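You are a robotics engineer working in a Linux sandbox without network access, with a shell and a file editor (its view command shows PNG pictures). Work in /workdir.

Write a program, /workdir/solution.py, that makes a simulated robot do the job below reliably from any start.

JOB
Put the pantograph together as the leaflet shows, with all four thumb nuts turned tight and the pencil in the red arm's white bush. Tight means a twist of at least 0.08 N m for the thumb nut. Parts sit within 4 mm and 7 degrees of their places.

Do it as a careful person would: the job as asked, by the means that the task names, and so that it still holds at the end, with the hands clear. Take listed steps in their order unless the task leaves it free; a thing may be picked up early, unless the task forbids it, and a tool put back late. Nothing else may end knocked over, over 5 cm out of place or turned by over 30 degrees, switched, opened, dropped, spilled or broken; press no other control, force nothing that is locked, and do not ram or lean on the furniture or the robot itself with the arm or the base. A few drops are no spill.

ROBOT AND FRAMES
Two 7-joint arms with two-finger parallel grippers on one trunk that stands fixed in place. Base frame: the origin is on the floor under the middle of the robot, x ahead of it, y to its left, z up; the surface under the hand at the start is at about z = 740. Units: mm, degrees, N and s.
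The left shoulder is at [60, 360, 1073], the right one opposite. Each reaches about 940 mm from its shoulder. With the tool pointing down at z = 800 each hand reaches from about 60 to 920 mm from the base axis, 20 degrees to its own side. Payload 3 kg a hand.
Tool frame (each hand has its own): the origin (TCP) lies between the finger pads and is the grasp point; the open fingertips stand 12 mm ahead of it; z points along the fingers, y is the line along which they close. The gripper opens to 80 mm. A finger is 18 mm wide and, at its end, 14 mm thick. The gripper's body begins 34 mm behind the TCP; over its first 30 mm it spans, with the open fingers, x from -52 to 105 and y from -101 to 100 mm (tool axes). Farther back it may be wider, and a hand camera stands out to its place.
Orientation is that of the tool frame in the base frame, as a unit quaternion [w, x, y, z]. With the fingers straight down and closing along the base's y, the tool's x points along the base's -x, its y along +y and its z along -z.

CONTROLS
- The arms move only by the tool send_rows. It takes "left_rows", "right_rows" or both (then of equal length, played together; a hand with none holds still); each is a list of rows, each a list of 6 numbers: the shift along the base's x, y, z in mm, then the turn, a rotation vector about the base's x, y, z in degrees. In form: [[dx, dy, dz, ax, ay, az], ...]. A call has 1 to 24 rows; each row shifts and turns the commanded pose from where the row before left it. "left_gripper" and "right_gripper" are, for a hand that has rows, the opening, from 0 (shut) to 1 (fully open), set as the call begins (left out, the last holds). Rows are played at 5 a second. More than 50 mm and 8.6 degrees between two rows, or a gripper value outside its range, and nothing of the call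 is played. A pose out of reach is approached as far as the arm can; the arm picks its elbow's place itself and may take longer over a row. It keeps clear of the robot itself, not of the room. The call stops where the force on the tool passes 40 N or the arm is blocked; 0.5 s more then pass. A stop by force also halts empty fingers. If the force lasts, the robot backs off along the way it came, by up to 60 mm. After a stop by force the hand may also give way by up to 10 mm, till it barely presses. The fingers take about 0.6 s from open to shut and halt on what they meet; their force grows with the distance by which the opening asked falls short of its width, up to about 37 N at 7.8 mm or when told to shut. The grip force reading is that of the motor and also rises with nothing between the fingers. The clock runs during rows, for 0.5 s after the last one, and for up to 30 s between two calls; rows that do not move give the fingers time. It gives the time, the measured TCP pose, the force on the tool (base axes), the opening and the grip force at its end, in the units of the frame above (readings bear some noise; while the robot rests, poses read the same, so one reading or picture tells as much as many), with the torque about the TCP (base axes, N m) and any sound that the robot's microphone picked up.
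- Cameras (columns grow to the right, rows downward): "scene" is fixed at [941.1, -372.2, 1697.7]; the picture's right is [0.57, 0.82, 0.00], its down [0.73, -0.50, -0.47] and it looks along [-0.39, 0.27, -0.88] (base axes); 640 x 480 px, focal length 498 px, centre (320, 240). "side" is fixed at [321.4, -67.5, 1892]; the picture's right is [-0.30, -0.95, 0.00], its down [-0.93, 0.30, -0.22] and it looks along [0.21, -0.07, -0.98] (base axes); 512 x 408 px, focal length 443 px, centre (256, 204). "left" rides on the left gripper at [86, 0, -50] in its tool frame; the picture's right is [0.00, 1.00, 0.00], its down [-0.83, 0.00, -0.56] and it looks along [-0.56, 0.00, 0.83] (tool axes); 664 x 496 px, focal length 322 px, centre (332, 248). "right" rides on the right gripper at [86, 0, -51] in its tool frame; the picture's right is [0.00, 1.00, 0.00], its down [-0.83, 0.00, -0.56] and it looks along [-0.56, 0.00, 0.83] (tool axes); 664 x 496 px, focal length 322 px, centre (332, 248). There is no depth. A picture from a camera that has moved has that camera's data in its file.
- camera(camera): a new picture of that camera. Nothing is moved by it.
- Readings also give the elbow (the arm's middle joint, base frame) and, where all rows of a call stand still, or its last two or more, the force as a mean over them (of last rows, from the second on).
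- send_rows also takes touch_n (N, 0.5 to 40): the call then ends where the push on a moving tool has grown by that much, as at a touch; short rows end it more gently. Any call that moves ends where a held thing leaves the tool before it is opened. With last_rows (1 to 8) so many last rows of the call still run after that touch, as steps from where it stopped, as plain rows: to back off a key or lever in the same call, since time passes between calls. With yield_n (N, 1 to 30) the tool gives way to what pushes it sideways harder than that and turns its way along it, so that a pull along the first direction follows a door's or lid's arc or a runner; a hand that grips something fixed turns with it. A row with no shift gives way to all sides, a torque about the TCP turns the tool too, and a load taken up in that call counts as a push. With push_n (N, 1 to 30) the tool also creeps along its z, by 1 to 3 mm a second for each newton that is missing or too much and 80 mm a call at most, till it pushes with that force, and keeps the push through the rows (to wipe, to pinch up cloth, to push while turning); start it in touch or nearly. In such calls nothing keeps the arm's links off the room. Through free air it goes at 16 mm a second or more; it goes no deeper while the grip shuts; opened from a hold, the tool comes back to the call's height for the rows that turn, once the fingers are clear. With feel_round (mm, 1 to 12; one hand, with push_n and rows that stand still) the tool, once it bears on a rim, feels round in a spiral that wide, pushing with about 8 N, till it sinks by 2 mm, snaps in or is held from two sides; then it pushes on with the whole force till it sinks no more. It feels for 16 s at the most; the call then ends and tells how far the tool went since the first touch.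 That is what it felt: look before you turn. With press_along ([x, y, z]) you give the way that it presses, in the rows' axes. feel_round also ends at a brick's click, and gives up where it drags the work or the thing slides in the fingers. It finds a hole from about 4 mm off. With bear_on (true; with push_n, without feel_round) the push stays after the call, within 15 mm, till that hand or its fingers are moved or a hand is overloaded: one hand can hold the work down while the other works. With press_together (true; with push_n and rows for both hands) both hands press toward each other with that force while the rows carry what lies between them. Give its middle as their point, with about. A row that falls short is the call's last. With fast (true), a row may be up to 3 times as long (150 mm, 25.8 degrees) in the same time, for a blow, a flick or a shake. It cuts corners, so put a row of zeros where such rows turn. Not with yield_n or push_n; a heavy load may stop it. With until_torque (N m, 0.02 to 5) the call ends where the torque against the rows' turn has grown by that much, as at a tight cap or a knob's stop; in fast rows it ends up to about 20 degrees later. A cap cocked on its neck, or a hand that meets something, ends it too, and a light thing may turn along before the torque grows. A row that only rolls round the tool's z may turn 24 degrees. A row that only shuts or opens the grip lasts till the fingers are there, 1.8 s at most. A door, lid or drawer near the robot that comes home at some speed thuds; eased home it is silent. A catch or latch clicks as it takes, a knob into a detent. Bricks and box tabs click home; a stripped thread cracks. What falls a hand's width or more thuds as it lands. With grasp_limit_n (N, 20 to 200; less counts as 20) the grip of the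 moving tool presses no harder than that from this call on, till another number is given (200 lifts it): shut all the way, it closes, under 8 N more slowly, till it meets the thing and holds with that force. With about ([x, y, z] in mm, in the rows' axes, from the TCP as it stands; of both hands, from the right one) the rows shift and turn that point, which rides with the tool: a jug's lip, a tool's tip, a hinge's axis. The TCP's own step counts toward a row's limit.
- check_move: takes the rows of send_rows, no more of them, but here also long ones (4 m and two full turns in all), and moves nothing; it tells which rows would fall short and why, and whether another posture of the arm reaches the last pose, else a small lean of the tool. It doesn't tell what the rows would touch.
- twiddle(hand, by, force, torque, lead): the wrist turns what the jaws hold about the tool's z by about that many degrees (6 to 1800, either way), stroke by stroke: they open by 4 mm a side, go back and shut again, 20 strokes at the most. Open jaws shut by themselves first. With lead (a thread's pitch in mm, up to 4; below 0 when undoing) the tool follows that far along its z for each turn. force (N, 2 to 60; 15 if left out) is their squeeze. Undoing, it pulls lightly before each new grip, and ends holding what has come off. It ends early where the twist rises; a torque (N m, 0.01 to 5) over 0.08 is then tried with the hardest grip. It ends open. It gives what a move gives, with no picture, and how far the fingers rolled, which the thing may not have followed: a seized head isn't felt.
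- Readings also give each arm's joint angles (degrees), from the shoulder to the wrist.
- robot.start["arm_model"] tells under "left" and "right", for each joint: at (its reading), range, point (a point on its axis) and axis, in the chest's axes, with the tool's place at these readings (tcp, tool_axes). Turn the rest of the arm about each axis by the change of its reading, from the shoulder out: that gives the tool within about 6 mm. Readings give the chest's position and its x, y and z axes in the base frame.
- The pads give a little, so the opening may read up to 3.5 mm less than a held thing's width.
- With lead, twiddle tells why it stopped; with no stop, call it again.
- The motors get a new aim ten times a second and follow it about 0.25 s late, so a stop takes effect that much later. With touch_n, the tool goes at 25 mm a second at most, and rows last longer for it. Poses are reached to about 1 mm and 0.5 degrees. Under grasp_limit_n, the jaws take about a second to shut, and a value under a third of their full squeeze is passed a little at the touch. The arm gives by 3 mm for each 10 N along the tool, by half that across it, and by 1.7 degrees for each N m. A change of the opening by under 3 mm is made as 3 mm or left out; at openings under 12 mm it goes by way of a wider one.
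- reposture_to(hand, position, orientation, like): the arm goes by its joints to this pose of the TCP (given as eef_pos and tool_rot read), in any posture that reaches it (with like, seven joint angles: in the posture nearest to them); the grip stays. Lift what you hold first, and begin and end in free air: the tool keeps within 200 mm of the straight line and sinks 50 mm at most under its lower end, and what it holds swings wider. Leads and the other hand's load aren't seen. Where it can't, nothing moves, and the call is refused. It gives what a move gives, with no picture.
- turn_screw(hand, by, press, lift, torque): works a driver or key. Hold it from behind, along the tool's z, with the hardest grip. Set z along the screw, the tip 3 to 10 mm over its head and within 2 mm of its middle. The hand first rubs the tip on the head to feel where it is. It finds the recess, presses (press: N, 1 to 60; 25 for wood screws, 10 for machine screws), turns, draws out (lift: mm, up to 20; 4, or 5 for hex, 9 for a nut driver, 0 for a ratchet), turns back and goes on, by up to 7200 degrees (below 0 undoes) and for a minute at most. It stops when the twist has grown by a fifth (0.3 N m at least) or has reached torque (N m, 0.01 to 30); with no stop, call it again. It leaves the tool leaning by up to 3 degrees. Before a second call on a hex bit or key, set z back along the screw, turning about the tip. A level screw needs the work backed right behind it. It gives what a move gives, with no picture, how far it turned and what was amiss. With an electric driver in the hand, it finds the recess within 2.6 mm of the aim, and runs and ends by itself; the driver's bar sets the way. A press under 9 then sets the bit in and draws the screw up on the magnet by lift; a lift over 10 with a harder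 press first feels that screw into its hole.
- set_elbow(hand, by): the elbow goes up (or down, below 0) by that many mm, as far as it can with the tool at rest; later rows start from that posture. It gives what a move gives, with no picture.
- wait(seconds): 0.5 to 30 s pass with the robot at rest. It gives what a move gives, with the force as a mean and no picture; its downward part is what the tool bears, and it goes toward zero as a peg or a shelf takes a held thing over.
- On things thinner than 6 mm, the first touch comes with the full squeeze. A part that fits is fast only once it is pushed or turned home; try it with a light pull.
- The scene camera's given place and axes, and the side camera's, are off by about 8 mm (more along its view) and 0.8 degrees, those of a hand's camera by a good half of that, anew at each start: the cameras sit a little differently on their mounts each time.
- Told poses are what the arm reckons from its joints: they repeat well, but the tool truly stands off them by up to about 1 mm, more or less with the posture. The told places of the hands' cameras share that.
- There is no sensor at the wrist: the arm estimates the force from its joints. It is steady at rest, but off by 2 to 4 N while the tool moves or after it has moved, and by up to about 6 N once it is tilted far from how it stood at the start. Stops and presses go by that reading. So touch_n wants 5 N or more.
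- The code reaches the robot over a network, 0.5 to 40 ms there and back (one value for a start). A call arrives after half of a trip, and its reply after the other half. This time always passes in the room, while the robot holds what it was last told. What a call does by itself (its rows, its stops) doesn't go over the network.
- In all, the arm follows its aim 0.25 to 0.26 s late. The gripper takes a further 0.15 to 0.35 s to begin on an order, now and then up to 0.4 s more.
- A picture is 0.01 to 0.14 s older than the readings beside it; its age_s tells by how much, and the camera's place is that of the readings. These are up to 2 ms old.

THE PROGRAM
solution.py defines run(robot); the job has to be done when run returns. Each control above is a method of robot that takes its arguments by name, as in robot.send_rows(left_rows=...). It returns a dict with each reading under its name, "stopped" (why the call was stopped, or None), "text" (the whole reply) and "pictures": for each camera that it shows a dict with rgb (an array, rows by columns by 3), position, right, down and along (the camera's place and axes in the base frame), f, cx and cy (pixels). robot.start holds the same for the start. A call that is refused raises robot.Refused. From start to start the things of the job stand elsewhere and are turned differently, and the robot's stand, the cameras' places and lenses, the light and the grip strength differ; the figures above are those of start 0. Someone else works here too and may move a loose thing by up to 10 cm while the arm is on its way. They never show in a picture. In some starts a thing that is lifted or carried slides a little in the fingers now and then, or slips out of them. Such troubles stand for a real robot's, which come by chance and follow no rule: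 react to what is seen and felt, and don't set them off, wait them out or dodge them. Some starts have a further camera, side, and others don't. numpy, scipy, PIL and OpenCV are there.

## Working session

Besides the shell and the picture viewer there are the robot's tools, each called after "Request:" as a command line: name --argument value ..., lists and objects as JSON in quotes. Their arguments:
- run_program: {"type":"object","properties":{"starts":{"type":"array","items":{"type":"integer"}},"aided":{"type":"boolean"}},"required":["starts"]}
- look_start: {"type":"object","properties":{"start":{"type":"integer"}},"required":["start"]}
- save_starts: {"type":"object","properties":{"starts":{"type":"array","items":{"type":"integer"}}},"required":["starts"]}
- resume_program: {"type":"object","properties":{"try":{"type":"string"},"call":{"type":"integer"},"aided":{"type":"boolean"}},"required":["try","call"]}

Start 0 reads:
time_s: 0.0
left_eef_pos: [559.2, -2.3, 1061.2]
left_tool_rot: [0.0, 0.0, 1.0, 0.0]
left_ft_force: [0.0, 0.0, 0.0]
left_ft_torque: [0.0, 0.0, 0.0]
left_opening: 79.9
left_grip_force: 0.0
left_joint angles: [30.6, 12.4, 5.8, 104.0, -1.4, 63.7, 36.9]
left_elbow: [183.0, 278.2, 1364.0]
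right_eef_pos: [498.6, -416.1, 1094.0]
right_tool_rot: [0.001, -0.001, 1.0, 0.0]
right_ft_force: [0.0, 0.0, 0.0]
right_ft_torque: [0.0, 0.0, 0.0]
right_opening: 79.9
right_grip_force: 0.0
right_joint angles: [-6.9, -19.3, -0.4, 135.8, -0.2, 63.4, -7.3]
right_elbow: [34.1, -356.9, 1397.9]
chest position: [-0.0, -0.1, 1073.0]
chest axes: [[1.0, 0.0004, 0.0], [-0.0004, 1.0, 0.0], [0.0, 0.0, 1.0]]
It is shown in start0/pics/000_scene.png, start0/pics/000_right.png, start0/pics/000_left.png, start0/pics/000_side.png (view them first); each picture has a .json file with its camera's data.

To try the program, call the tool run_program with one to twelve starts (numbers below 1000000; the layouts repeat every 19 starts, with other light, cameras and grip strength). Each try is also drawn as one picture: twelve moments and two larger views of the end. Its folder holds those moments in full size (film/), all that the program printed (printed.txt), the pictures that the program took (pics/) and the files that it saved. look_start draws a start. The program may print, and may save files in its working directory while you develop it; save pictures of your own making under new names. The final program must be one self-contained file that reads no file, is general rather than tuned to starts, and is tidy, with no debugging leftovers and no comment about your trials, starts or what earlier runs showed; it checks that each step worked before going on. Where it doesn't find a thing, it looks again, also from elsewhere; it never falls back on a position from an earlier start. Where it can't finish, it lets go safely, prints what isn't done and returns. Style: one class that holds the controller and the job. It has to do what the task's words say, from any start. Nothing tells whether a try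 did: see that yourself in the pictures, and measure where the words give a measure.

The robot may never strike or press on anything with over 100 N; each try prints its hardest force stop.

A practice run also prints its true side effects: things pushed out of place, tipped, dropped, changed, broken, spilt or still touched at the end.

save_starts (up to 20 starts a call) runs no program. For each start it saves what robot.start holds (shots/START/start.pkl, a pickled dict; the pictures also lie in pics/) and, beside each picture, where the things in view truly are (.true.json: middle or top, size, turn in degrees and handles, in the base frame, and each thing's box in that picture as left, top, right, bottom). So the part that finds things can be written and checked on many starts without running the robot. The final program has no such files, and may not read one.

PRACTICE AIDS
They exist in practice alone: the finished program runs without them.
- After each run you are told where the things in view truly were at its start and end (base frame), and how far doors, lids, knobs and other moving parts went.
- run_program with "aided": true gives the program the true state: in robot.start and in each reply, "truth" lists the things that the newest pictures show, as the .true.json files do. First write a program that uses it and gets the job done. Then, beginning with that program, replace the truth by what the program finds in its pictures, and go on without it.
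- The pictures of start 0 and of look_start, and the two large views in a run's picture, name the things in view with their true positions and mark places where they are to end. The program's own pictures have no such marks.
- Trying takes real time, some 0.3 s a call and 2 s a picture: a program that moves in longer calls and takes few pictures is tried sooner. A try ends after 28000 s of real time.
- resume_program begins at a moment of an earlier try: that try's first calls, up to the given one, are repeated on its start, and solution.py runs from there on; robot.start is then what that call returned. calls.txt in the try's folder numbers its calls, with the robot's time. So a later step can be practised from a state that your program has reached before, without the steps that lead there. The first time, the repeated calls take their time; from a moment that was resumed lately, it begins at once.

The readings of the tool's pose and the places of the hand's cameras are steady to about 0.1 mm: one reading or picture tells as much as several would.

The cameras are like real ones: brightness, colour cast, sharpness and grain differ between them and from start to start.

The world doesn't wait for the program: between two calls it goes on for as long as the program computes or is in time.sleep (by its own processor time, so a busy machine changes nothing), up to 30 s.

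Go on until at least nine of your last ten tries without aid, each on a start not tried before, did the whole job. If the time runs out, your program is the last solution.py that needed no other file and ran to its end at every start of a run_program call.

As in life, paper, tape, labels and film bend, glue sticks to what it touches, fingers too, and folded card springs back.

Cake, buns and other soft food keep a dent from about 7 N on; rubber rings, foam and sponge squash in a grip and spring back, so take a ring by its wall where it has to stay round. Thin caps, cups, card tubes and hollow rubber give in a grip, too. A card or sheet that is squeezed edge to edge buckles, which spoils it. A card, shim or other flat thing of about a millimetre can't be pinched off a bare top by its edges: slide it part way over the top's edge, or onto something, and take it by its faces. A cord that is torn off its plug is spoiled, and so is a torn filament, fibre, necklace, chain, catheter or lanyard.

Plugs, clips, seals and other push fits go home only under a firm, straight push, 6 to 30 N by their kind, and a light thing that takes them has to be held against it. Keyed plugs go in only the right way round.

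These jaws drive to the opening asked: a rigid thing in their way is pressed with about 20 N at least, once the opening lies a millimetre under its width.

```bash
cd /workdir; ls -laR . | head -50; for f in start0/pics/*.json; do echo $f; cat $f; echo; done; nproc; free -g; python3 -V
```

```text
.:
total 16
drwxr-xr-x  4 agent agent 4096 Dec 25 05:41 .
drwxr-xr-x 22 root  root  4096 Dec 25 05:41 ..
drwxr-xr-x  2 agent agent 4096 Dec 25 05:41 pics
drwxr-xr-x  3 agent agent 4096 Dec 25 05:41 start0

./pics:
total 8
drwxr-xr-x 2 agent agent 4096 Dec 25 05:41 .
drwxr-xr-x 4 agent agent 4096 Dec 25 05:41 ..

./start0:
total 12
drwxr-xr-x 3 agent agent 4096 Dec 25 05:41 .
drwxr-xr-x 4 agent agent 4096 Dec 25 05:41 ..
drwxr-xr-x 2 agent agent 4096 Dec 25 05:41 pics

./start0/pics:
total 1660
drwxr-xr-x 2 agent agent   4096 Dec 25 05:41 .
drwxr-xr-x 3 agent agent   4096 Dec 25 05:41 ..
-rw-r--r-- 1 agent agent    189 Jan  1  1970 000_left.json
-rw-r--r-- 1 agent agent 465543 Jan  1  1970 000_left.png
-rw-r--r-- 1 agent agent    196 Jan  1  1970 000_right.json
-rw-r--r-- 1 agent agent 402774 Jan  1  1970 000_right.png
-rw-r--r-- 1 agent agent    196 Jan  1  1970 000_scene.json
-rw-r--r-- 1 agent agent 482468 Jan  1  1970 000_scene.png
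-rw-r--r-- 1 agent agent    195 Jan  1  1970 000_side.json
-rw-r--r-- 1 agent agent 318232 Jan  1  1970 000_side.png
start0/pics/000_left.json
{"position": [474.0, -2.2, 1111.5], "right": [0.0, 1.0, -0.001], "down": [0.8272, 0.0006, 0.5619], "along": [0.5619, -0.0009, -0.8272], "f": 321.5, "cx": 332.0, "cy": 248.0, "age_s": 0.025}
start0/pics/000_right.json
{"position": [411.9, -415.8, 1144.5], "right": [-0.0014, 1.0, -0.0015], "down": [0.8263, 0.0019, 0.5631], "along": [0.5631, -0.0005, -0.8263], "f": 321.5, "cx": 332.0, "cy": 248.0, "age_s": 0.025}
start0/pics/000_scene.json
{"position": [941.1, -372.2, 1697.7], "right": [0.5686, 0.8226, 0.0], "down": [0.7258, -0.5017, -0.4706], "along": [-0.3871, 0.2676, -0.8824], "f": 498.1, "cx": 320.0, "cy": 240.0, "age_s": 0.062}
start0/pics/000_side.json
{"position": [321.4, -67.5, 1892.0], "right": [-0.3028, -0.9531, 0.0], "down": [-0.93, 0.2955, -0.2187], "along": [0.2084, -0.0662, -0.9758], "f": 442.9, "cx": 256.0, "cy": 204.0, "age_s": 0.119}
2
               total        used        free      shared  buff/cache   available
Mem:               3           0           3           0           0           3
Swap:              0           0           0
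Python 3.13.15
```

View /workdir/start0/pics/000_scene.png

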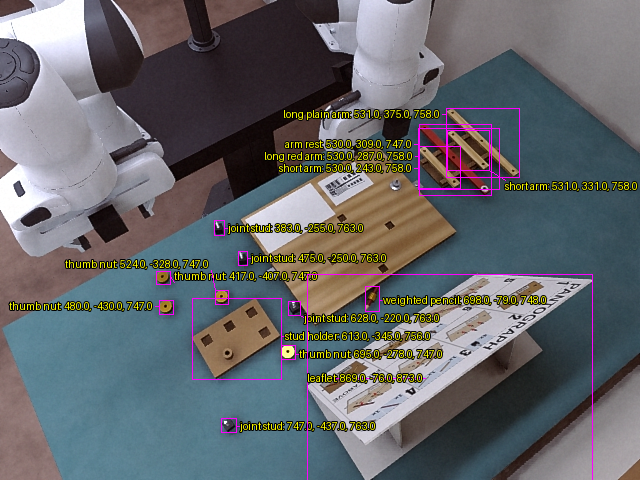

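View /workdir/start0/pics/000_right.png

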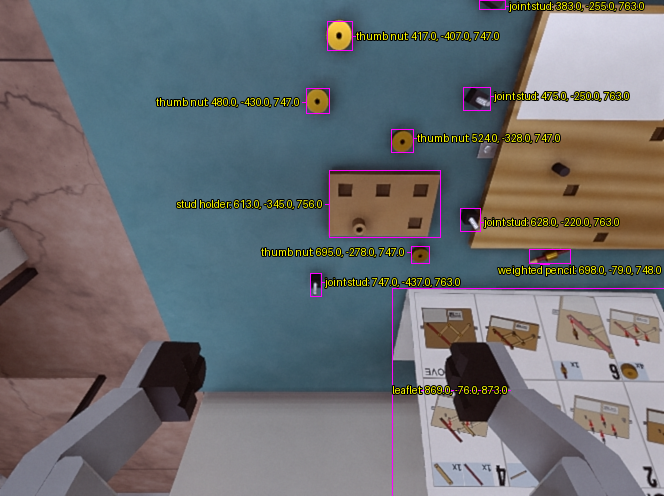

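View /workdir/start0/pics/000_left.png

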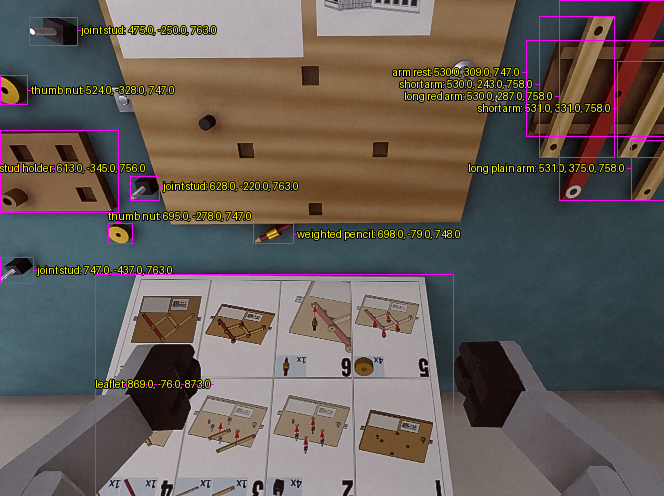

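View /workdir/start0/pics/000_side.png

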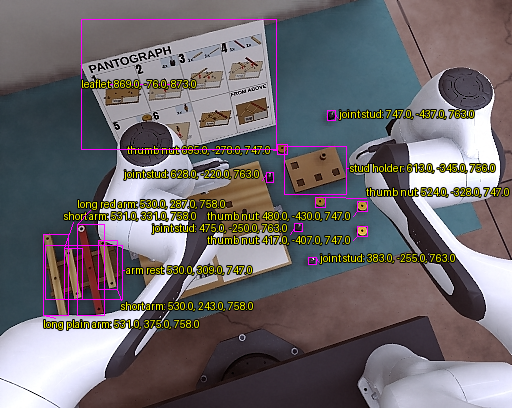

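Request:
save_starts --starts '[0,1,2,3,4,5,6,7,8,9,10,11,12,13,14,15,16,17,18]'

```text
shots/0: start.pkl, pics/000_scene.true.json, pics/000_right.true.json, pics/000_left.true.json, pics/000_side.true.json
shots/1: start.pkl, pics/000_scene.true.json, pics/000_right.true.json, pics/000_left.true.json, pics/000_side.true.json
shots/2: start.pkl, pics/000_scene.true.json, pics/000_right.true.json, pics/000_left.true.json, pics/000_side.true.json
shots/3: start.pkl, pics/000_scene.true.json, pics/000_right.true.json, pics/000_left.true.json, pics/000_side.true.json
shots/4: start.pkl, pics/000_scene.true.json, pics/000_right.true.json, pics/000_left.true.json, pics/000_side.true.json
shots/5: start.pkl, pics/000_scene.true.json, pics/000_right.true.json, pics/000_left.true.json, pics/000_side.true.json
shots/6: start.pkl, pics/000_scene.true.json, pics/000_right.true.json, pics/000_left.true.json, pics/000_side.true.json
shots/7: start.pkl, pics/000_scene.true.json, pics/000_right.true.json, pics/000_left.true.json, pics/000_side.true.json
shots/8: start.pkl, pics/000_scene.true.json, pics/000_right.true.json, pics/000_left.true.json, pics/000_side.true.json
shots/9: start.pkl, pics/000_scene.true.json, pics/000_right.true.json, pics/000_left.true.json, pics/000_side.true.json
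shots/10: start.pkl, pics/000_scene.true.json, pics/000_right.true.json, pics/000_left.true.json, pics/000_side.true.json
shots/11: start.pkl, pics/000_scene.true.json, pics/000_right.true.json, pics/000_left.true.json, pics/000_side.true.json
shots/12: start.pkl, pics/000_scene.true.json, pics/000_right.true.json, pics/000_left.true.json, pics/000_side.true.json
shots/13: start.pkl, pics/000_scene.true.json, pics/000_right.true.json, pics/000_left.true.json, pics/000_side.true.json
shots/14: start.pkl, pics/000_scene.true.json, pics/000_right.true.json, pics/000_left.true.json, pics/000_side.true.json
shots/15: start.pkl, pics/000_scene.true.json, pics/000_right.true.json, pics/000_left.true.json, pics/000_side.true.json
shots/16: start.pkl, pics/000_scene.true.json, pics/000_right.true.json, pics/000_left.true.json, pics/000_side.true.json
shots/17: start.pkl, pics/000_scene.true.json, pics/000_right.true.json, pics/000_left.true.json, pics/000_side.true.json
shots/18: start.pkl, pics/000_scene.true.json, pics/000_right.true.json, pics/000_left.true.json, pics/000_side.true.json
```

```bash
cd /workdir; ls shots/0 shots/0/pics; python3 -c "
import json,pickle
d=json.load(open('shots/0/pics/000_scene.true.json'))
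print(type(d))
for t in (d if isinstance(d,list) else d.items()): print(t)
s=pickle.load(open('shots/0/start.pkl','rb'))
for k,v in s.items():
    if k=='pictures': print(k,{c:{a:(b if a!='rgb' else b.shape) for a,b in p.items()} for c,p in v.items()})
    else: print(k,str(v)[:1500])
"
```

```text
shots/0:
pics
start.pkl

shots/0/pics:
000_left.json
000_left.png
000_left.true.json
000_right.json
000_right.png
000_right.true.json
000_scene.json
000_scene.png
000_scene.true.json
000_side.json
000_side.png
000_side.true.json
<class 'dict'>
('time_s', 0.0)
('things', [{'name': 'joint stud', 'centre': [747.0, -437.0, 763.0], 'size': [16.0, 16.0, 46.0], 'yaw': -176.0, 'tilt': 0, 'foot_top_z': [740.0, 786.0], 'box': [221, 418, 236, 432]}, {'name': 'joint stud', 'centre': [628.0, -220.0, 763.0], 'size': [16.0, 16.0, 46.0], 'yaw': -92.0, 'tilt': 0, 'foot_top_z': [740.0, 786.0], 'box': [288, 301, 300, 315]}, {'name': 'joint stud', 'centre': [475.0, -250.0, 763.0], 'size': [16.0, 16.0, 46.0], 'yaw': -24.0, 'tilt': 0, 'foot_top_z': [740.0, 786.0], 'box': [238, 251, 247, 265]}, {'name': 'joint stud', 'centre': [383.0, -255.0, 763.0], 'size': [16.0, 16.0, 46.0], 'yaw': -25.0, 'tilt': 0, 'foot_top_z': [740.0, 786.0], 'box': [214, 220, 224, 235]}, {'name': 'long plain arm', 'centre': [531.0, 375.0, 758.0], 'size': [232.0, 18.0, 7.0], 'yaw': -1.0, 'tilt': 0, 'foot_top_z': [755.0, 762.0], 'box': [446, 108, 519, 177]}, {'name': 'short arm', 'centre': [531.0, 331.0, 758.0], 'size': [127.0, 18.0, 7.0], 'yaw': -1.0, 'tilt': 0, 'foot_top_z': [755.0, 762.0], 'box': [447, 130, 489, 170]}, {'name': 'short arm', 'centre': [530.0, 243.0, 758.0], 'size': [127.0, 18.0, 7.0], 'yaw': -1.0, 'tilt': 0, 'foot_top_z': [755.0, 762.0], 'box': [418, 146, 460, 188]}, {'name': 'long red arm', 'centre': [530.0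, 287.0, 758.0], 'size': [232.0, 18.0, 7.0], 'yaw': -1.0, 'tilt': 0, 'foot_top_z': [755.0, 762.0], 'box': [419, 124, 491, 195]}, {'name': 'weighted pencil', 'centre': [698.0, -79.0, 748.0], 'size': [16.0, 16.0, 60.0], 'yaw': -153.0, 'tilt': 91, 'foot_top_z': [738.0, 757.0], 'box': [365, 286, 379, 311]}, {'name': 'thumb nut', 'centre': [417.0, -407.0, 747.0], 'size': [25.0, 24.0, 14.0], 'yaw': 141.0, 'tilt': 0, 'foot_top_z': [740.0, 754.0], 'box': [156, 271, 170, 284]}, {'name': 'thumb nut', 'centre': [480.0, -430.0, 747.0], 'size': [25.0, 24.0, 14.0], 'yaw': 163.0, 'tilt': 0, 'foot_top_z': [740.0, 754.0], 'box': [159, 300, 173, 314]}, {'name': 'thumb nut', 'centre': [524.0, -328.0, 747.0], 'size': [25.0, 24.0, 14.0], 'yaw': -147.0, 'tilt': 0, 'foot_top_z': [740.0, 754.0], 'box': [215, 290, 228, 304]}, {'name': 'thumb nut', 'centre': [695.0, -278.0, 747.0], 'size': [25.0, 24.0, 14.0], 'yaw': -57.0, 'tilt': 0, 'foot_top_z': [740.0, 754.0], 'box': [281, 345, 295, 359]}, {'name': 'stud holder', 'centre': [613.0, -345.0, 756.0], 'size': [144.0, 94.0, 32.0], 'yaw': -90.0, 'tilt': 0, 'foot_top_z': [740.0, 772.0], 'box': [192, 298, 281, 379]}, {'name': 'leaflet', 'centre': [869.0, -76.0, 873.0], 'size': [420.0, 193.0, 265.0], 'yaw': -91.0, 'tilt': 0, 'foot_top_z': [740.0, 1005.0], 'box': [307, 274, 592, 480]}, {'name': 'arm rest', 'centre': [530.0, 309.0, 747.0], 'size': [176.0, 90.0, 15.0], 'yaw': -91.0, 'tilt': 0, 'foot_top_z': [740.0, 755.0], 'box': [418, 128, 499, 189]}])
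stopped None
text time_s: 0.0
left_eef_pos: [559.2, -2.3, 1061.2]
left_tool_rot: [0.0, 0.0, 1.0, 0.0]
left_ft_force: [0.0, 0.0, 0.0]
left_ft_torque: [0.0, 0.0, 0.0]
left_opening: 79.9
left_grip_force: 0.0
left_joint angles: [30.6, 12.4, 5.8, 104.0, -1.4, 63.7, 36.9]
left_elbow: [183.0, 278.2, 1364.0]
right_eef_pos: [498.6, -416.1, 1094.0]
right_tool_rot: [0.001, -0.001, 1.0, 0.0]
right_ft_force: [0.0, 0.0, 0.0]
right_ft_torque: [0.0, 0.0, 0.0]
right_opening: 79.9
right_grip_force: 0.0
right_joint angles: [-6.9, -19.3, -0.4, 135.8, -0.2, 63.4, -7.3]
right_elbow: [34.1, -356.9, 1397.9]
chest position: [-0.0, -0.1, 1073.0]
chest axes: [[1.0, 0.0004, 0.0], [-0.0004, 1.0, 0.0], [0.0, 0.0, 1.0]]
time_s 0.0
left_eef_pos [559.2, -2.3, 1061.2]
left_tool_rot [0.0, 0.0, 1.0, 0.0]
left_ft_force [0.0, 0.0, 0.0]
left_ft_torque [0.0, 0.0, 0.0]
left_opening 79.9
left_grip_force 0.0
left_joint angles [30.6, 12.4, 5.8, 104.0, -1.4, 63.7, 36.9]
left_elbow [183.0, 278.2, 1364.0]
right_eef_pos [498.6, -416.1, 1094.0]
right_tool_rot [0.001, -0.001, 1.0, 0.0]
right_ft_force [0.0, 0.0, 0.0]
right_ft_torque [0.0, 0.0, 0.0]
right_opening 79.9
right_grip_force 0.0
right_joint angles [-6.9, -19.3, -0.4, 135.8, -0.2, 63.4, -7.3]
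right_elbow [34.1, -356.9, 1397.9]
chest position [-0.0, -0.1, 1073.0]
chest axes [[1.0, 0.0004, 0.0], [-0.0004, 1.0, 0.0], [0.0, 0.0, 1.0]]
pictures {'scene': {'position': array([ 941.1, -372.2, 1697.7]), 'right': array([0.5686, 0.8226, 0.    ]), 'down': array([ 0.7258, -0.5017, -0.4706]), 'along': array([-0.3871,  0.2676, -0.8824]), 'f': 498.1, 'cx': 320.0, 'cy': 240.0, 'age_s': 0.062, 'rgb': (480, 640, 3)}, 'right': {'position': array([ 411.9, -415.8, 1144.5]), 'right': array([-0.0014,  1.    , -0.0015]), 'down': array([0.8263, 0.0019, 0.5631]), 'along': array([ 5.631e-01, -5.000e-04, -8.263e-01]), 'f': 321.5, 'cx': 332.0, 'cy': 248.0, 'age_s': 0.025, 'rgb': (496, 664, 3)}, 'left': {'position': array([ 474. ,   -2.2, 1111.5]), 'right': array([ 0.   ,  1.   , -0.001]), 'down': array([8.272e-01, 6.000e-04, 5.619e-01]), 'along': array([ 0.5619, -0.0009, -0.8272]), 'f': 321.5, 'cx': 332.0, 'cy': 248.0, 'age_s': 0.025, 'rgb': (496, 664, 3)}, 'side': {'position': array([ 321.4,  -67.5, 1892. ]), 'right': array([-0.3028, -0.9531,  0.    ]), 'down': array([-0.93  ,  0.2955, -0.2187]), 'along': array([ 0.2084, -0.0662, -0.9758]), 'f': 442.9, 'cx': 256.0, 'cy': 204.0, 'age_s': 0.119, 'rgb': (408, 512, 3)}}
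arm_model {'left': {'at': [30.62, 12.38, 5.82, 103.95, -1.4, 63.74, 36.92], 'range': [[-164.0, 164.0], [-99.0, 99.0], [-164.0, 164.0], [6.0, 174.0], [-164.0, 164.0], [-33.0, 179.0], [-209.0, 119.0]], 'point': [[60.0, 360.0, 0.0], [60.0, 360.0, 0.0], [118.3, 325.5, 308.7], [183.0, 277.5, 291.1], [488.7, 50.3, 195.1], [488.7, 50.3, 195.1], [559.1, -2.6, 88.1]], 'axis': [[0.0, 0.0, -1.0], [0.5093, 0.8606, 0.0], [-0.1844, 0.1092, -0.9768], [0.5919, 0.8057, -0.0217], [-0.717, 0.5387, 0.4424], [0.6007, 0.7994, 0.0001], [-0.0001, -0.0001, 1.0]], 'slides': [False, False, False, False, False, False, False], 'tcp': [559.1, -2.6, -11.9], 'tool_axes': [[-1.0, 0.0, -0.0001], [0.0, 1.0, 0.0001], [0.0001, 0.0001, -1.0]]}, 'right': {'at': [-6.87, -19.33, -0.41, 135.83, -0.17, 63.41, -7.28], 'range': [[-164.0, 164.0], [-99.0, 99.0], [-164.0, 164.0], [6.0, 174.0], [-164.0, 164.0], [-33.0, 179.0], [-209.0, 119.0]], 'point': [[60.0, -360.0, 0.0], [60.0, -360.0, 0.0], [-43.8, -347.5, 298.2], [33.4, -357.4, 325.5], [410.8, -405.2, 228.0], [410.8, -405.2, 228.0], [498.3, -416.3, 121.1]], 'axis': [[0.0, 0.0, 1.0], [0.1196, 0.9928, 0.0], [-0.3286, 0.0396, 0.9436], [0.1263, 0.992, 0.0024], [0.8879, -0.112, -0.4462], [0.125, 0.9922, -0.0002], [0.0016, -0.0004, -1.0]], 'slides': [False, False, False, False, False, False, False], 'tcp': [498.5, -416.3, 21.1], 'tool_axes': [[-1.0, -0.0018, -0.0016], [-0.0018, 1.0, -0.0004], [0.0016, -0.0004, -1.0]]}}
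```

```bash
cd /workdir; mkdir -p view; cat > montage.py <<'E'
import sys
from PIL import Image, ImageDraw
def montage(paths,out,cols,w=None,labels=None,crop=None):
    ims=[Image.open(p).convert('RGB') if isinstance(p,str) else Image.fromarray(p) for p in paths]
    if crop: ims=[i.crop(crop) for i in ims]
    if w: ims=[i.resize((w,int(i.height*w/i.width)),Image.LANCZOS) for i in ims]
    W=max(i.width for i in ims);H=max(i.height for i in ims)
    rows=(len(ims)+cols-1)//cols
    M=Image.new('RGB',(W*cols,H*rows))
    for k,i in enumerate(ims):
        M.paste(i,((k%cols)*W,(k//cols)*H))
        if labels: ImageDraw.Draw(M).text(((k%cols)*W+3,(k//cols)*H+3),str(labels[k]),fill=(255,255,0))
    M.save(out)
E
python3 -c "
from montage import *
montage([f'shots/{i}/pics/000_scene.png' for i in range(19)],'view/m.png',5,400,list(range(19)))
import json,glob
for i in range(19):
    T={}
    for f in glob.glob(f'shots/{i}/pics/*.true.json'):
        for t in json.load(open(f))['things']:
            T[(t['name'],tuple(t['centre']))]=t
    print(i,' | '.join(f\"{k[0].split()[-1] if 'arm' not in k[0] else k[0].split()[-2]} {int(k[1][0])},{int(k[1][1])}\"+(f\",{int(k[1][2])}\" if 'pencil' in k[0] else '')+(f\" y{int(t['yaw'])}\" if 'nut' not in k[0] and 'joint' not in k[0] else '')+(f\" t{t['tilt']}\" if t['tilt'] else '') for k,t in sorted(T.items())))
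"
```

```text
0 arm 530,309 y-91 | stud 383,-255 | stud 475,-250 | stud 628,-220 | stud 747,-437 | leaflet 869,-76 y-91 | plain 531,375 y-1 | red 530,287 y-1 | short 530,243 y-1 | short 531,331 y-1 | holder 613,-345 y-90 | nut 417,-407 | nut 480,-430 | nut 524,-328 | nut 695,-278 | pencil 698,-79,748 y-153 t91
1 arm 550,471 y-73 | stud 260,31 | stud 282,-138 | stud 431,-75 | stud 555,-253 | leaflet 757,95 y-78 | plain 531,534 y17 | red 557,450 y17 | short 544,492 y17 | short 569,408 y17 | holder 513,-145 y-90 | nut 338,-187 | nut 366,-130 | nut 370,-69 | nut 546,-22 | pencil 387,-282,748 y102 t91
2 arm 695,455 y-112 | stud 464,-41 | stud 656,-295 | stud 757,-95 | stud 869,-243 | plain 720,516 y-22 | red 687,434 y-22 | short 671,393 y-22 | short 704,475 y-22 | holder 713,-195 y-90 | nut 482,-213 | nut 528,-111 | nut 577,-313 | nut 604,-168 | pencil 657,-103,748 y-66 t91
3 arm 522,435 y-122 | stud 310,-352 | stud 319,-158 | stud 594,-158 | stud 626,-291 | leaflet 773,47 y-96 | plain 557,491 y-32 | red 511,416 y-32 | short 488,379 y-32 | short 534,454 y-32 | holder 513,-245 y-90 | nut 289,-273 | nut 367,-329 | nut 415,-170 | nut 602,51 | pencil 321,-409,748 y104 t91
4 arm 552,306 y-112 | stud 342,-352 | stud 458,-451 | stud 488,-318 | stud 583,-479 | leaflet 772,-66 y-86 | plain 578,367 y-22 | red 544,286 y-22 | short 527,245 y-22 | short 561,327 y-22 | holder 563,-345 y-90 | nut 344,-436 | nut 392,-238 | nut 411,-367 | nut 415,-290 | pencil 512,-224,748 y-122 t90
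5 stud 315,-222 | stud 466,-226 | stud 468,-428 | stud 554,-434 | leaflet 805,76 y-82 | plain 430,446 y28 | red 472,369 y28 | short 451,408 y28 | short 493,330 y28 | holder 563,-295 y-90 | nut 367,-285 | nut 369,-358 | nut 409,-237 | nut 508,-184 | pencil 647,-102,748 y-18 t91
6 arm 540,319 y-100 | stud 472,-298 | stud 529,-230 | stud 594,-225 | stud 801,-18 | plain 551,384 y-10 | red 536,298 y-10 | short 528,254 y-10 | short 544,341 y-10 | holder 690,-335 y-91 | nut 455,-203 | nut 509,-352 | nut 547,-273 | nut 670,-446 | pencil 756,-346,748 y145 t91
7 arm 563,448 y-92 | stud 378,-97 | stud 464,-218 | stud 697,-104 | stud 702,-319 | leaflet 826,123 y-91 | plain 565,514 y-2 | red 562,426 y-2 | short 560,382 y-2 | short 563,470 y-2 | holder 613,-195 y-90 | nut 450,-106 | nut 514,-112 | nut 523,-184 | nut 693,-6 | pencil 575,-366,748 y-179 t91
8 arm 527,369 y-95 | stud 487,-170 | stud 619,-156 t90 | stud 622,-277 | stud 689,-402 | leaflet 927,120 y-74 | plain 532,435 y-5 | red 525,347 y-5 | short 522,304 y-5 | short 529,391 y-5 | holder 713,-245 y-90 | nut 538,-269 | nut 575,-174 | nut 845,-359 | nut 918,-215 | pencil 724,-146,748 y-80 t91
9 arm 602,361 y-117 | stud 411,-202 | stud 417,-115 | stud 543,-202 | stud 716,-450 | plain 632,420 y-27 | red 593,341 y-27 | short 573,302 y-27 | short 612,380 y-27 | holder 663,-295 y-90 | nut 468,-390 | nut 509,-455 | nut 515,-259 | nut 714,-194 | pencil 789,-363,748 y-154 t91
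10 arm 475,414 y-99 | stud 467,-140 | stud 578,-112 | stud 715,-91 | stud 822,-178 | leaflet 847,88 y-92 | plain 486,479 y-9 | red 472,392 y-9 | short 465,349 y-9 | short 479,436 y-9 | holder 663,-195 y-90 | nut 422,123 | nut 514,-260 | nut 528,-92 | nut 729,-298 | pencil 525,-147,748 y140 t91
11 arm 418,457 y-124 | stud 323,11 | stud 396,-177 | stud 447,-362 | stud 450,-126 | leaflet 808,234 y-99 | plain 455,512 y-34 | red 406,439 y-34 | short 381,402 y-34 | short 431,475 y-34 | holder 563,-195 y-90 | nut 311,52 | nut 460,-263 | nut 568,-90 | nut 675,-34 | pencil 491,-94,748 y-87 t91
12 arm 633,442 y-122 | stud 367,-180 | stud 391,-106 | stud 413,-152 | stud 699,-117 | leaflet 862,104 y-81 | plain 668,498 y-32 | red 621,423 y-32 | short 598,386 y-32 | short 645,460 y-32 | holder 613,-195 y-90 | nut 457,-235 | nut 500,-328 | nut 512,-122 | nut 804,-158 | pencil 511,-270,748 y-123 t91
13 arm 623,285 y-75 | stud 605,-236 | stud 666,-237 | stud 709,-38 | stud 771,-379 | leaflet 865,-104 y-93 | plain 606,349 y15 | red 629,264 y15 | short 617,306 y15 | short 640,221 y15 | holder 613,-345 y-90 | nut 443,-317 | nut 513,-369 | nut 518,-420 | nut 559,-476 | pencil 504,-268,748 y-121 t91
14 arm 507,388 y-112 | stud 497,-335 | stud 603,-404 | stud 687,-412 | stud 797,-285 | plain 532,449 y-22 | red 499,368 y-22 | short 482,327 y-22 | short 515,408 y-22 | holder 663,-245 y-90 | nut 523,-186 | nut 562,-306 | nut 726,-133 | nut 755,-192 | pencil 641,-140,748 y-83 t91
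15 arm 604,270 y-114 | stud 403,-239 | stud 463,-261 | stud 482,-494 | stud 530,-242 | leaflet 755,-100 y-99 | plain 631,331 y-24 | red 595,250 y-24 | short 578,210 y-24 | short 613,290 y-24 | holder 563,-345 y-90 | nut 324,-413 | nut 353,-353 | nut 445,-389 | nut 735,-376 | pencil 330,-283,748 y0 t91
16 arm 432,456 y-92 | stud 490,-113 | stud 709,-55 | stud 763,-51 | stud 784,-131 | leaflet 854,211 y-95 | plain 435,522 y-2 | red 432,434 y-2 | short 430,390 y-2 | short 433,478 y-2 | holder 613,-195 y-90 | nut 419,-163 | nut 420,-219 | nut 522,-237 | nut 525,-364 | pencil 355,-229,748 y34 t91
17 arm 459,489 y-58 | stud 376,-160 | stud 450,-298 | stud 512,-28 | stud 593,179 | leaflet 761,179 y-82 | plain 424,545 y32 | red 471,471 y32 | short 448,508 y32 | short 494,433 y32 | holder 513,-145 y-90 | nut 273,-172 | nut 317,-113 | nut 354,-63 | nut 593,-41 | pencil 421,-99,748 y55 t91
18 arm 455,479 y-74 | stud 336,-308 | stud 374,-201 | stud 450,-269 | stud 664,-66 | leaflet 820,201 y-79 | plain 436,542 y16 | red 461,457 y16 | short 449,500 y16 | short 473,415 y16 | holder 563,-195 y-90 | nut 317,102 | nut 460,-133 | nut 578,-347 | nut 707,-153 | pencil 332,-117,748 y157 t91
```

View /workdir/view/m.png

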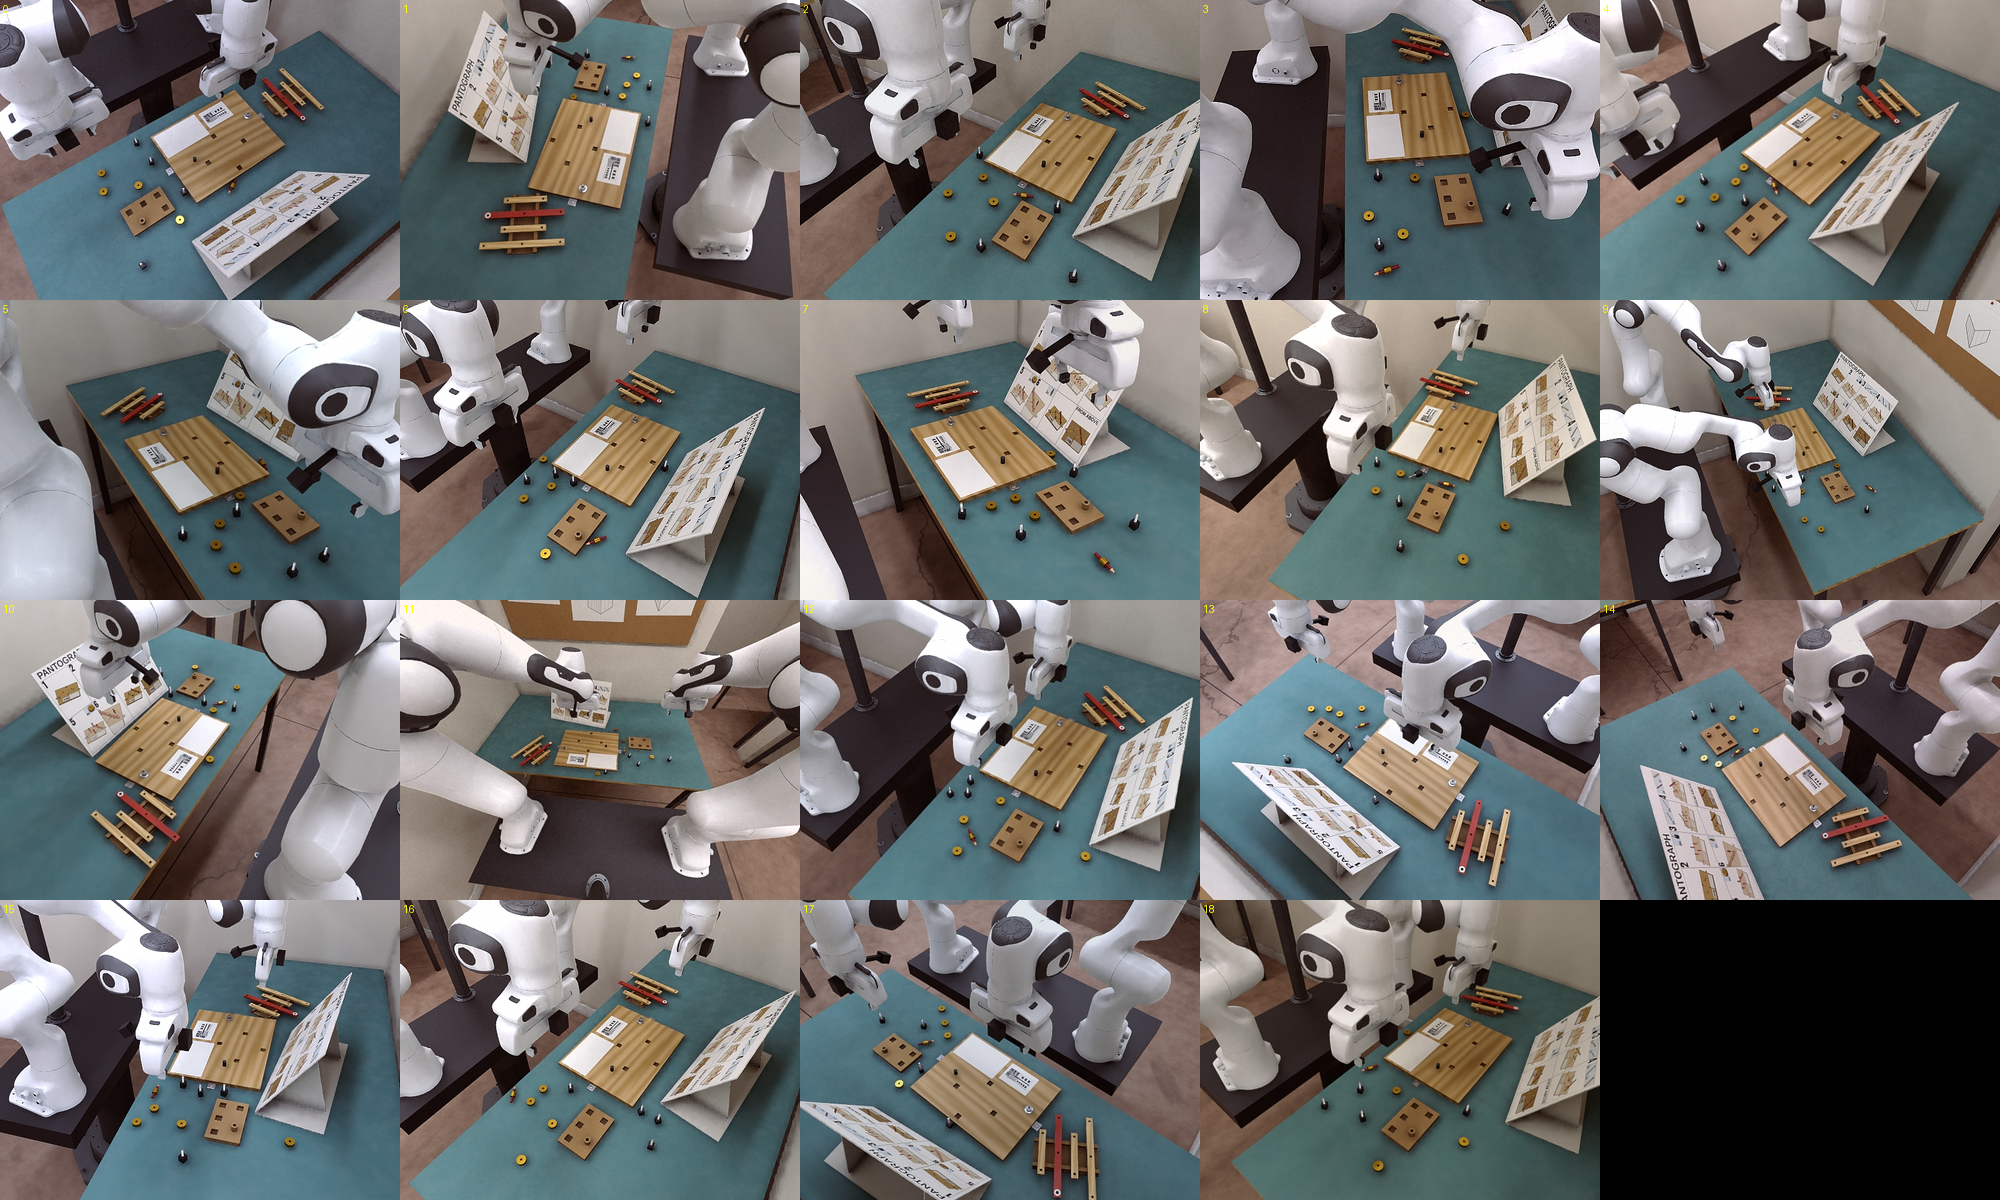

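```bash
cd /workdir; cat > solution.py <<'E'
import numpy as np
from scipy.spatial.transform import Rotation as Rot
CAM_P=np.array([86,0,-50.]); 
CAM_R=np.array([[0,1,0],[-0.827,0,-0.562],[-0.562,0,0.827]]).T
DOWN=np.diag([-1.,1,-1])
def q2R(q): return Rot.from_quat([q[1],q[2],q[3],q[0]]).as_matrix()
def Rz(a): return Rot.from_euler('z',a,degrees=True).as_matrix()
def Ry(a): return Rot.from_euler('y',a,degrees=True).as_matrix()
class J:
    def __init__(s,robot): s.r=robot; s.last=robot.start
    def pose(s,h): return np.array(s.last[h+'_eef_pos'],float),q2R(s.last[h+'_tool_rot'])
    def go(s,h,p,R,step=45,**k):
        p0,R0=s.pose(h); d=np.array(p)-p0; rv=np.degrees(Rot.from_matrix(R@R0.T).as_rotvec())
        n=int(max(1,np.ceil(np.linalg.norm(d)/step),np.ceil(np.linalg.norm(rv)/8)))
        rows=[list(d/n)+list(rv/n)]*n
        while rows:
            s.last=s.r.send_rows(**{h+'_rows':rows[:24]},**k); rows=rows[24:]
        print(h,np.round(p),s.last[h+'_eef_pos'],s.last['stopped'],list(s.last['pictures']))
    def look(s,h,target,dist,R):
        al=R@CAM_R[:,2]; c=np.array(target)-al*dist
        s.go(h,c-R@CAM_P,R); s.last=s.r.camera(camera=h)
def run(robot):
    j=J(robot)
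    R=Ry(-29)@DOWN
    for y,t in [(70,.68),(-30,.68),(-130,.68),(-220,.68),(-220,.3),(-130,.3),(-30,.3),(70,.3)]:
        j.look('left',[773+134*t,y,740+265*t],150,R)
    print(j.last['text'])
    j.go('left',[560,0,1000],DOWN)
    for tg in [(520,130,752),(590,-20,752),(560,-130,752),(470,300,757),(600,300,757)]:
        j.look('left',tg,190,Ry(15)@DOWN)
    j.go('left',[500,300,1000],DOWN)
    for tg in [(475,-250,755),(480,-430,750),(613,-345,755),(698,-79,748)]:
        j.go('right',[tg[0],tg[1],900],DOWN)
        j.look('right',tg,150,DOWN)
        j.go('right',[tg[0],tg[1],900],DOWN)
    print(j.last['text'])
E
```

```text
(no output)
```

Request:
run_program --starts '[0]'

```text
start 0: the program crashed; ended at 2 s after 2 calls; force stops 0; side effects: none; picture: runs/002_start0/film.png
truly, at the start (base frame, mm): joint stud middle [747.0, -437.0, 763.0], turned -176.0 degrees; joint stud middle [628.0, -220.0, 763.0], turned -92.0 degrees; joint stud middle [475.0, -250.0, 763.0], turned -24.0 degrees; joint stud middle [383.0, -255.0, 763.0], turned -25.0 degrees; long plain arm middle [531.0, 375.0, 758.0], turned -1.0 degrees; short arm middle [531.0, 331.0, 758.0], turned -1.0 degrees; short arm middle [530.0, 243.0, 758.0], turned -1.0 degrees; long red arm middle [530.0, 287.0, 758.0], turned -1.0 degrees; weighted pencil middle [698.0, -79.0, 748.0], turned -153.0 degrees; thumb nut middle [417.0, -407.0, 747.0], turned 141.0 degrees; thumb nut middle [480.0, -430.0, 747.0], turned 163.0 degrees; thumb nut middle [524.0, -328.0, 747.0], turned -147.0 degrees; thumb nut middle [695.0, -278.0, 747.0], turned -57.0 degrees; stud holder middle [613.0, -345.0, 756.0], turned -90.0 degrees; leaflet middle [869.0, -76.0, 873.0], turned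 -91.0 degrees; arm rest middle [530.0, 309.0, 747.0], turned -91.0 degrees
truly, at the end (base frame, mm): joint stud middle [747.0, -437.0, 763.0], turned -176.0 degrees; joint stud middle [628.0, -220.0, 763.0], turned -92.0 degrees; joint stud middle [475.0, -250.0, 763.0], turned -24.0 degrees; joint stud middle [383.0, -255.0, 763.0], turned -25.0 degrees; long plain arm middle [531.0, 375.0, 758.0], turned -1.0 degrees; short arm middle [531.0, 331.0, 758.0], turned -1.0 degrees; short arm middle [530.0, 243.0, 758.0], turned -1.0 degrees; long red arm middle [530.0, 287.0, 758.0], turned -1.0 degrees; weighted pencil middle [698.0, -79.0, 748.0], turned -153.0 degrees; thumb nut middle [417.0, -407.0, 747.0], turned 141.0 degrees; thumb nut middle [480.0, -430.0, 747.0], turned 163.0 degrees; thumb nut middle [524.0, -328.0, 747.0], turned -147.0 degrees; thumb nut middle [695.0, -278.0, 747.0], turned -57.0 degrees; leaflet middle [869.0, -76.0, 873.0], turned -91.0 degrees; stud holder middle [613.0, -345.0, 756.0], turned -90.0 degrees
left [830.  70. 986.] [828.5, 69.6, 985.9] None []
Traceback (most recent call last):
  File "solution.py", line 26, in run
    j.look('left',[773+134*t,y,740+265*t],150,R)
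    ~~~~~~^^^^^^^^^^^^^^^^^^^^^^^^^^^^^^^^^^^^^^
  File "solution.py", line 21, in look
    s.go(h,c-R@CAM_P,R); s.last=s.r.camera(camera=h)
    ~~~~^^^^^^^^^^^^^^^
  File "solution.py", line 13, in go
    p0,R0=s.pose(h); d=np.array(p)-p0; rv=np.degrees(Rot.from_matrix(R@R0.T).as_rotvec())
          ~~~~~~^^^
  File "solution.py", line 11, in pose
    def pose(s,h): return np.array(s.last[h+'_eef_pos'],float),q2R(s.last[h+'_tool_rot'])
                                   ~~~~~~^^^^^^^^^^^^^^
KeyError: 'left_eef_pos'
```

Request:
run_program --starts '[0]'

```text
start 0: the program ran to its end; ended at 34 s after 44 calls; force stops 0; side effects: none; picture: runs/003_start0/film.png
truly, at the start (base frame, mm): joint stud middle [747.0, -437.0, 763.0], turned -176.0 degrees; joint stud middle [628.0, -220.0, 763.0], turned -92.0 degrees; joint stud middle [475.0, -250.0, 763.0], turned -24.0 degrees; joint stud middle [383.0, -255.0, 763.0], turned -25.0 degrees; long plain arm middle [531.0, 375.0, 758.0], turned -1.0 degrees; short arm middle [531.0, 331.0, 758.0], turned -1.0 degrees; short arm middle [530.0, 243.0, 758.0], turned -1.0 degrees; long red arm middle [530.0, 287.0, 758.0], turned -1.0 degrees; weighted pencil middle [698.0, -79.0, 748.0], turned -153.0 degrees; thumb nut middle [417.0, -407.0, 747.0], turned 141.0 degrees; thumb nut middle [480.0, -430.0, 747.0], turned 163.0 degrees; thumb nut middle [524.0, -328.0, 747.0], turned -147.0 degrees; thumb nut middle [695.0, -278.0, 747.0], turned -57.0 degrees; stud holder middle [613.0, -345.0, 756.0], turned -90.0 degrees; leaflet middle [869.0, -76.0, 873.0], turned -91.0 degrees; arm rest middle [530.0, 309.0, 747.0], turned -91.0 degrees
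truly, at the end (base frame, mm): joint stud middle [747.0, -437.0, 763.0], turned -176.0 degrees; joint stud middle [628.0, -220.0, 763.0], turned -92.0 degrees; joint stud middle [475.0, -250.0, 763.0], turned -24.0 degrees; joint stud middle [383.0, -255.0, 763.0], turned -25.0 degrees; long plain arm middle [531.0, 375.0, 758.0], turned -1.0 degrees; short arm middle [531.0, 331.0, 758.0], turned -1.0 degrees; short arm middle [530.0, 243.0, 758.0], turned -1.0 degrees; long red arm middle [530.0, 287.0, 758.0], turned -1.0 degrees; weighted pencil middle [698.0, -79.0, 748.0], turned -153.0 degrees; thumb nut middle [417.0, -407.0, 747.0], turned 141.0 degrees; thumb nut middle [480.0, -430.0, 747.0], turned 163.0 degrees; thumb nut middle [524.0, -328.0, 747.0], turned -147.0 degrees; thumb nut middle [695.0, -278.0, 747.0], turned -57.0 degrees; leaflet middle [869.0, -76.0, 873.0], turned -91.0 degrees; arm rest middle [530.0, 309.0, 747.0], turned -91.0 degrees; stud holder middle [613.0, -345.0, 756.0], turned -90.0 degrees
left [ 830. -130.  986.] [829.0, -74.5, 985.2] None
left [ 830. -220.  986.] [828.4, -75.3, 985.5] None
left [ 779. -220.  885.] [823.8, -83.9, 979.4] None
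time_s: 33.9
left_eef_pos: [499.8, 299.9, 1000.2]
left_tool_rot: [0.004, -0.004, 1.0, 0.002]
left_ft_force: [-0.8, -0.3, -0.4]
left_ft_torque: [0.04, -0.01, -0.03]
left_opening: 79.9
left_grip_force: 0.1
left_joint angles: [4.8, -12.5, 3.1, 144.0, 0.5, 48.2, 7.9]
left_elbow: [71.9, 354.8, 1399.1]
right_eef_pos: [697.0, -78.8, 899.9]
right_tool_rot: [0.001, 0.003, 1.0, 0.002]
right_ft_force: [0.5, -0.7, 0.0]
right_ft_torque: [0.03, 0.04, 0.02]
right_opening: 79.9
right_grip_force: 0.1
right_joint angles: [17.1, 36.8, 8.1, 91.4, -6.0, 52.1, 27.6]
right_elbow: [300.0, -274.2, 1277.1]
right joints allow a turn about the tool's z of: [120.0, -260.0]
chest position: [0.2, -0.1, 1073.0]
chest axes: [[1.0, 0.0, -0.0002], [0.0, 1.0, 0.0], [0.0002, 0.0, 1.0]]
```

```bash
cd /workdir; ls runs/003_start0 runs/003_start0/pics runs/003_start0/film | tr '\n' ' '; head -8 runs/003_start0/calls.txt; python3 -c "
from montage import *
import glob,numpy as np
f=sorted(glob.glob('runs/003_start0/pics/*left.png'))
f=[x for x in f if '000_' not in x]
ims=[np.array(Image.open(x).convert('RGB'))[::-1,::-1] for x in f]
montage([ims[i] for i in (0,1,2,7,6,5)],'view/m.png',3)
montage(ims[8:13],'view/m2.png',3)
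"
```

```text
runs/003_start0: calls.txt film film.png pics printed.txt solution.py  runs/003_start0/film: 00_0s.png 01_5s.png 02_5s.png 03_11s.png 04_18s.png 05_18s.png 06_23s.png 07_23s.png 08_28s.png 09_34s.png 10_34s.png 11_34s.png  runs/003_start0/pics: 000_left.json 000_left.png 000_right.json 000_right.png 000_scene.json 000_scene.png 000_side.json 000_side.png 002_left.json 002_left.png 004_left.json 004_left.png 006_left.json 006_left.png 009_left.json 009_left.png 011_left.json 011_left.png 013_left.json 013_left.png 015_left.json 015_left.png 017_left.json 017_left.png 021_left.json 021_left.png 023_left.json 023_left.png 025_left.json 025_left.png 028_left.json 028_left.png 030_left.json 030_left.png 035_right.json 035_right.png 039_right.json 039_right.png 044_right.json 044_right.png 048_right.json 048_right.png 1 2.1 s send_rows
2 2.1 s camera
3 3.2 s send_rows
4 3.2 s camera
5 4.3 s send_rows
6 4.3 s camera
7 5.0 s send_rows
8 5.0 s camera
```

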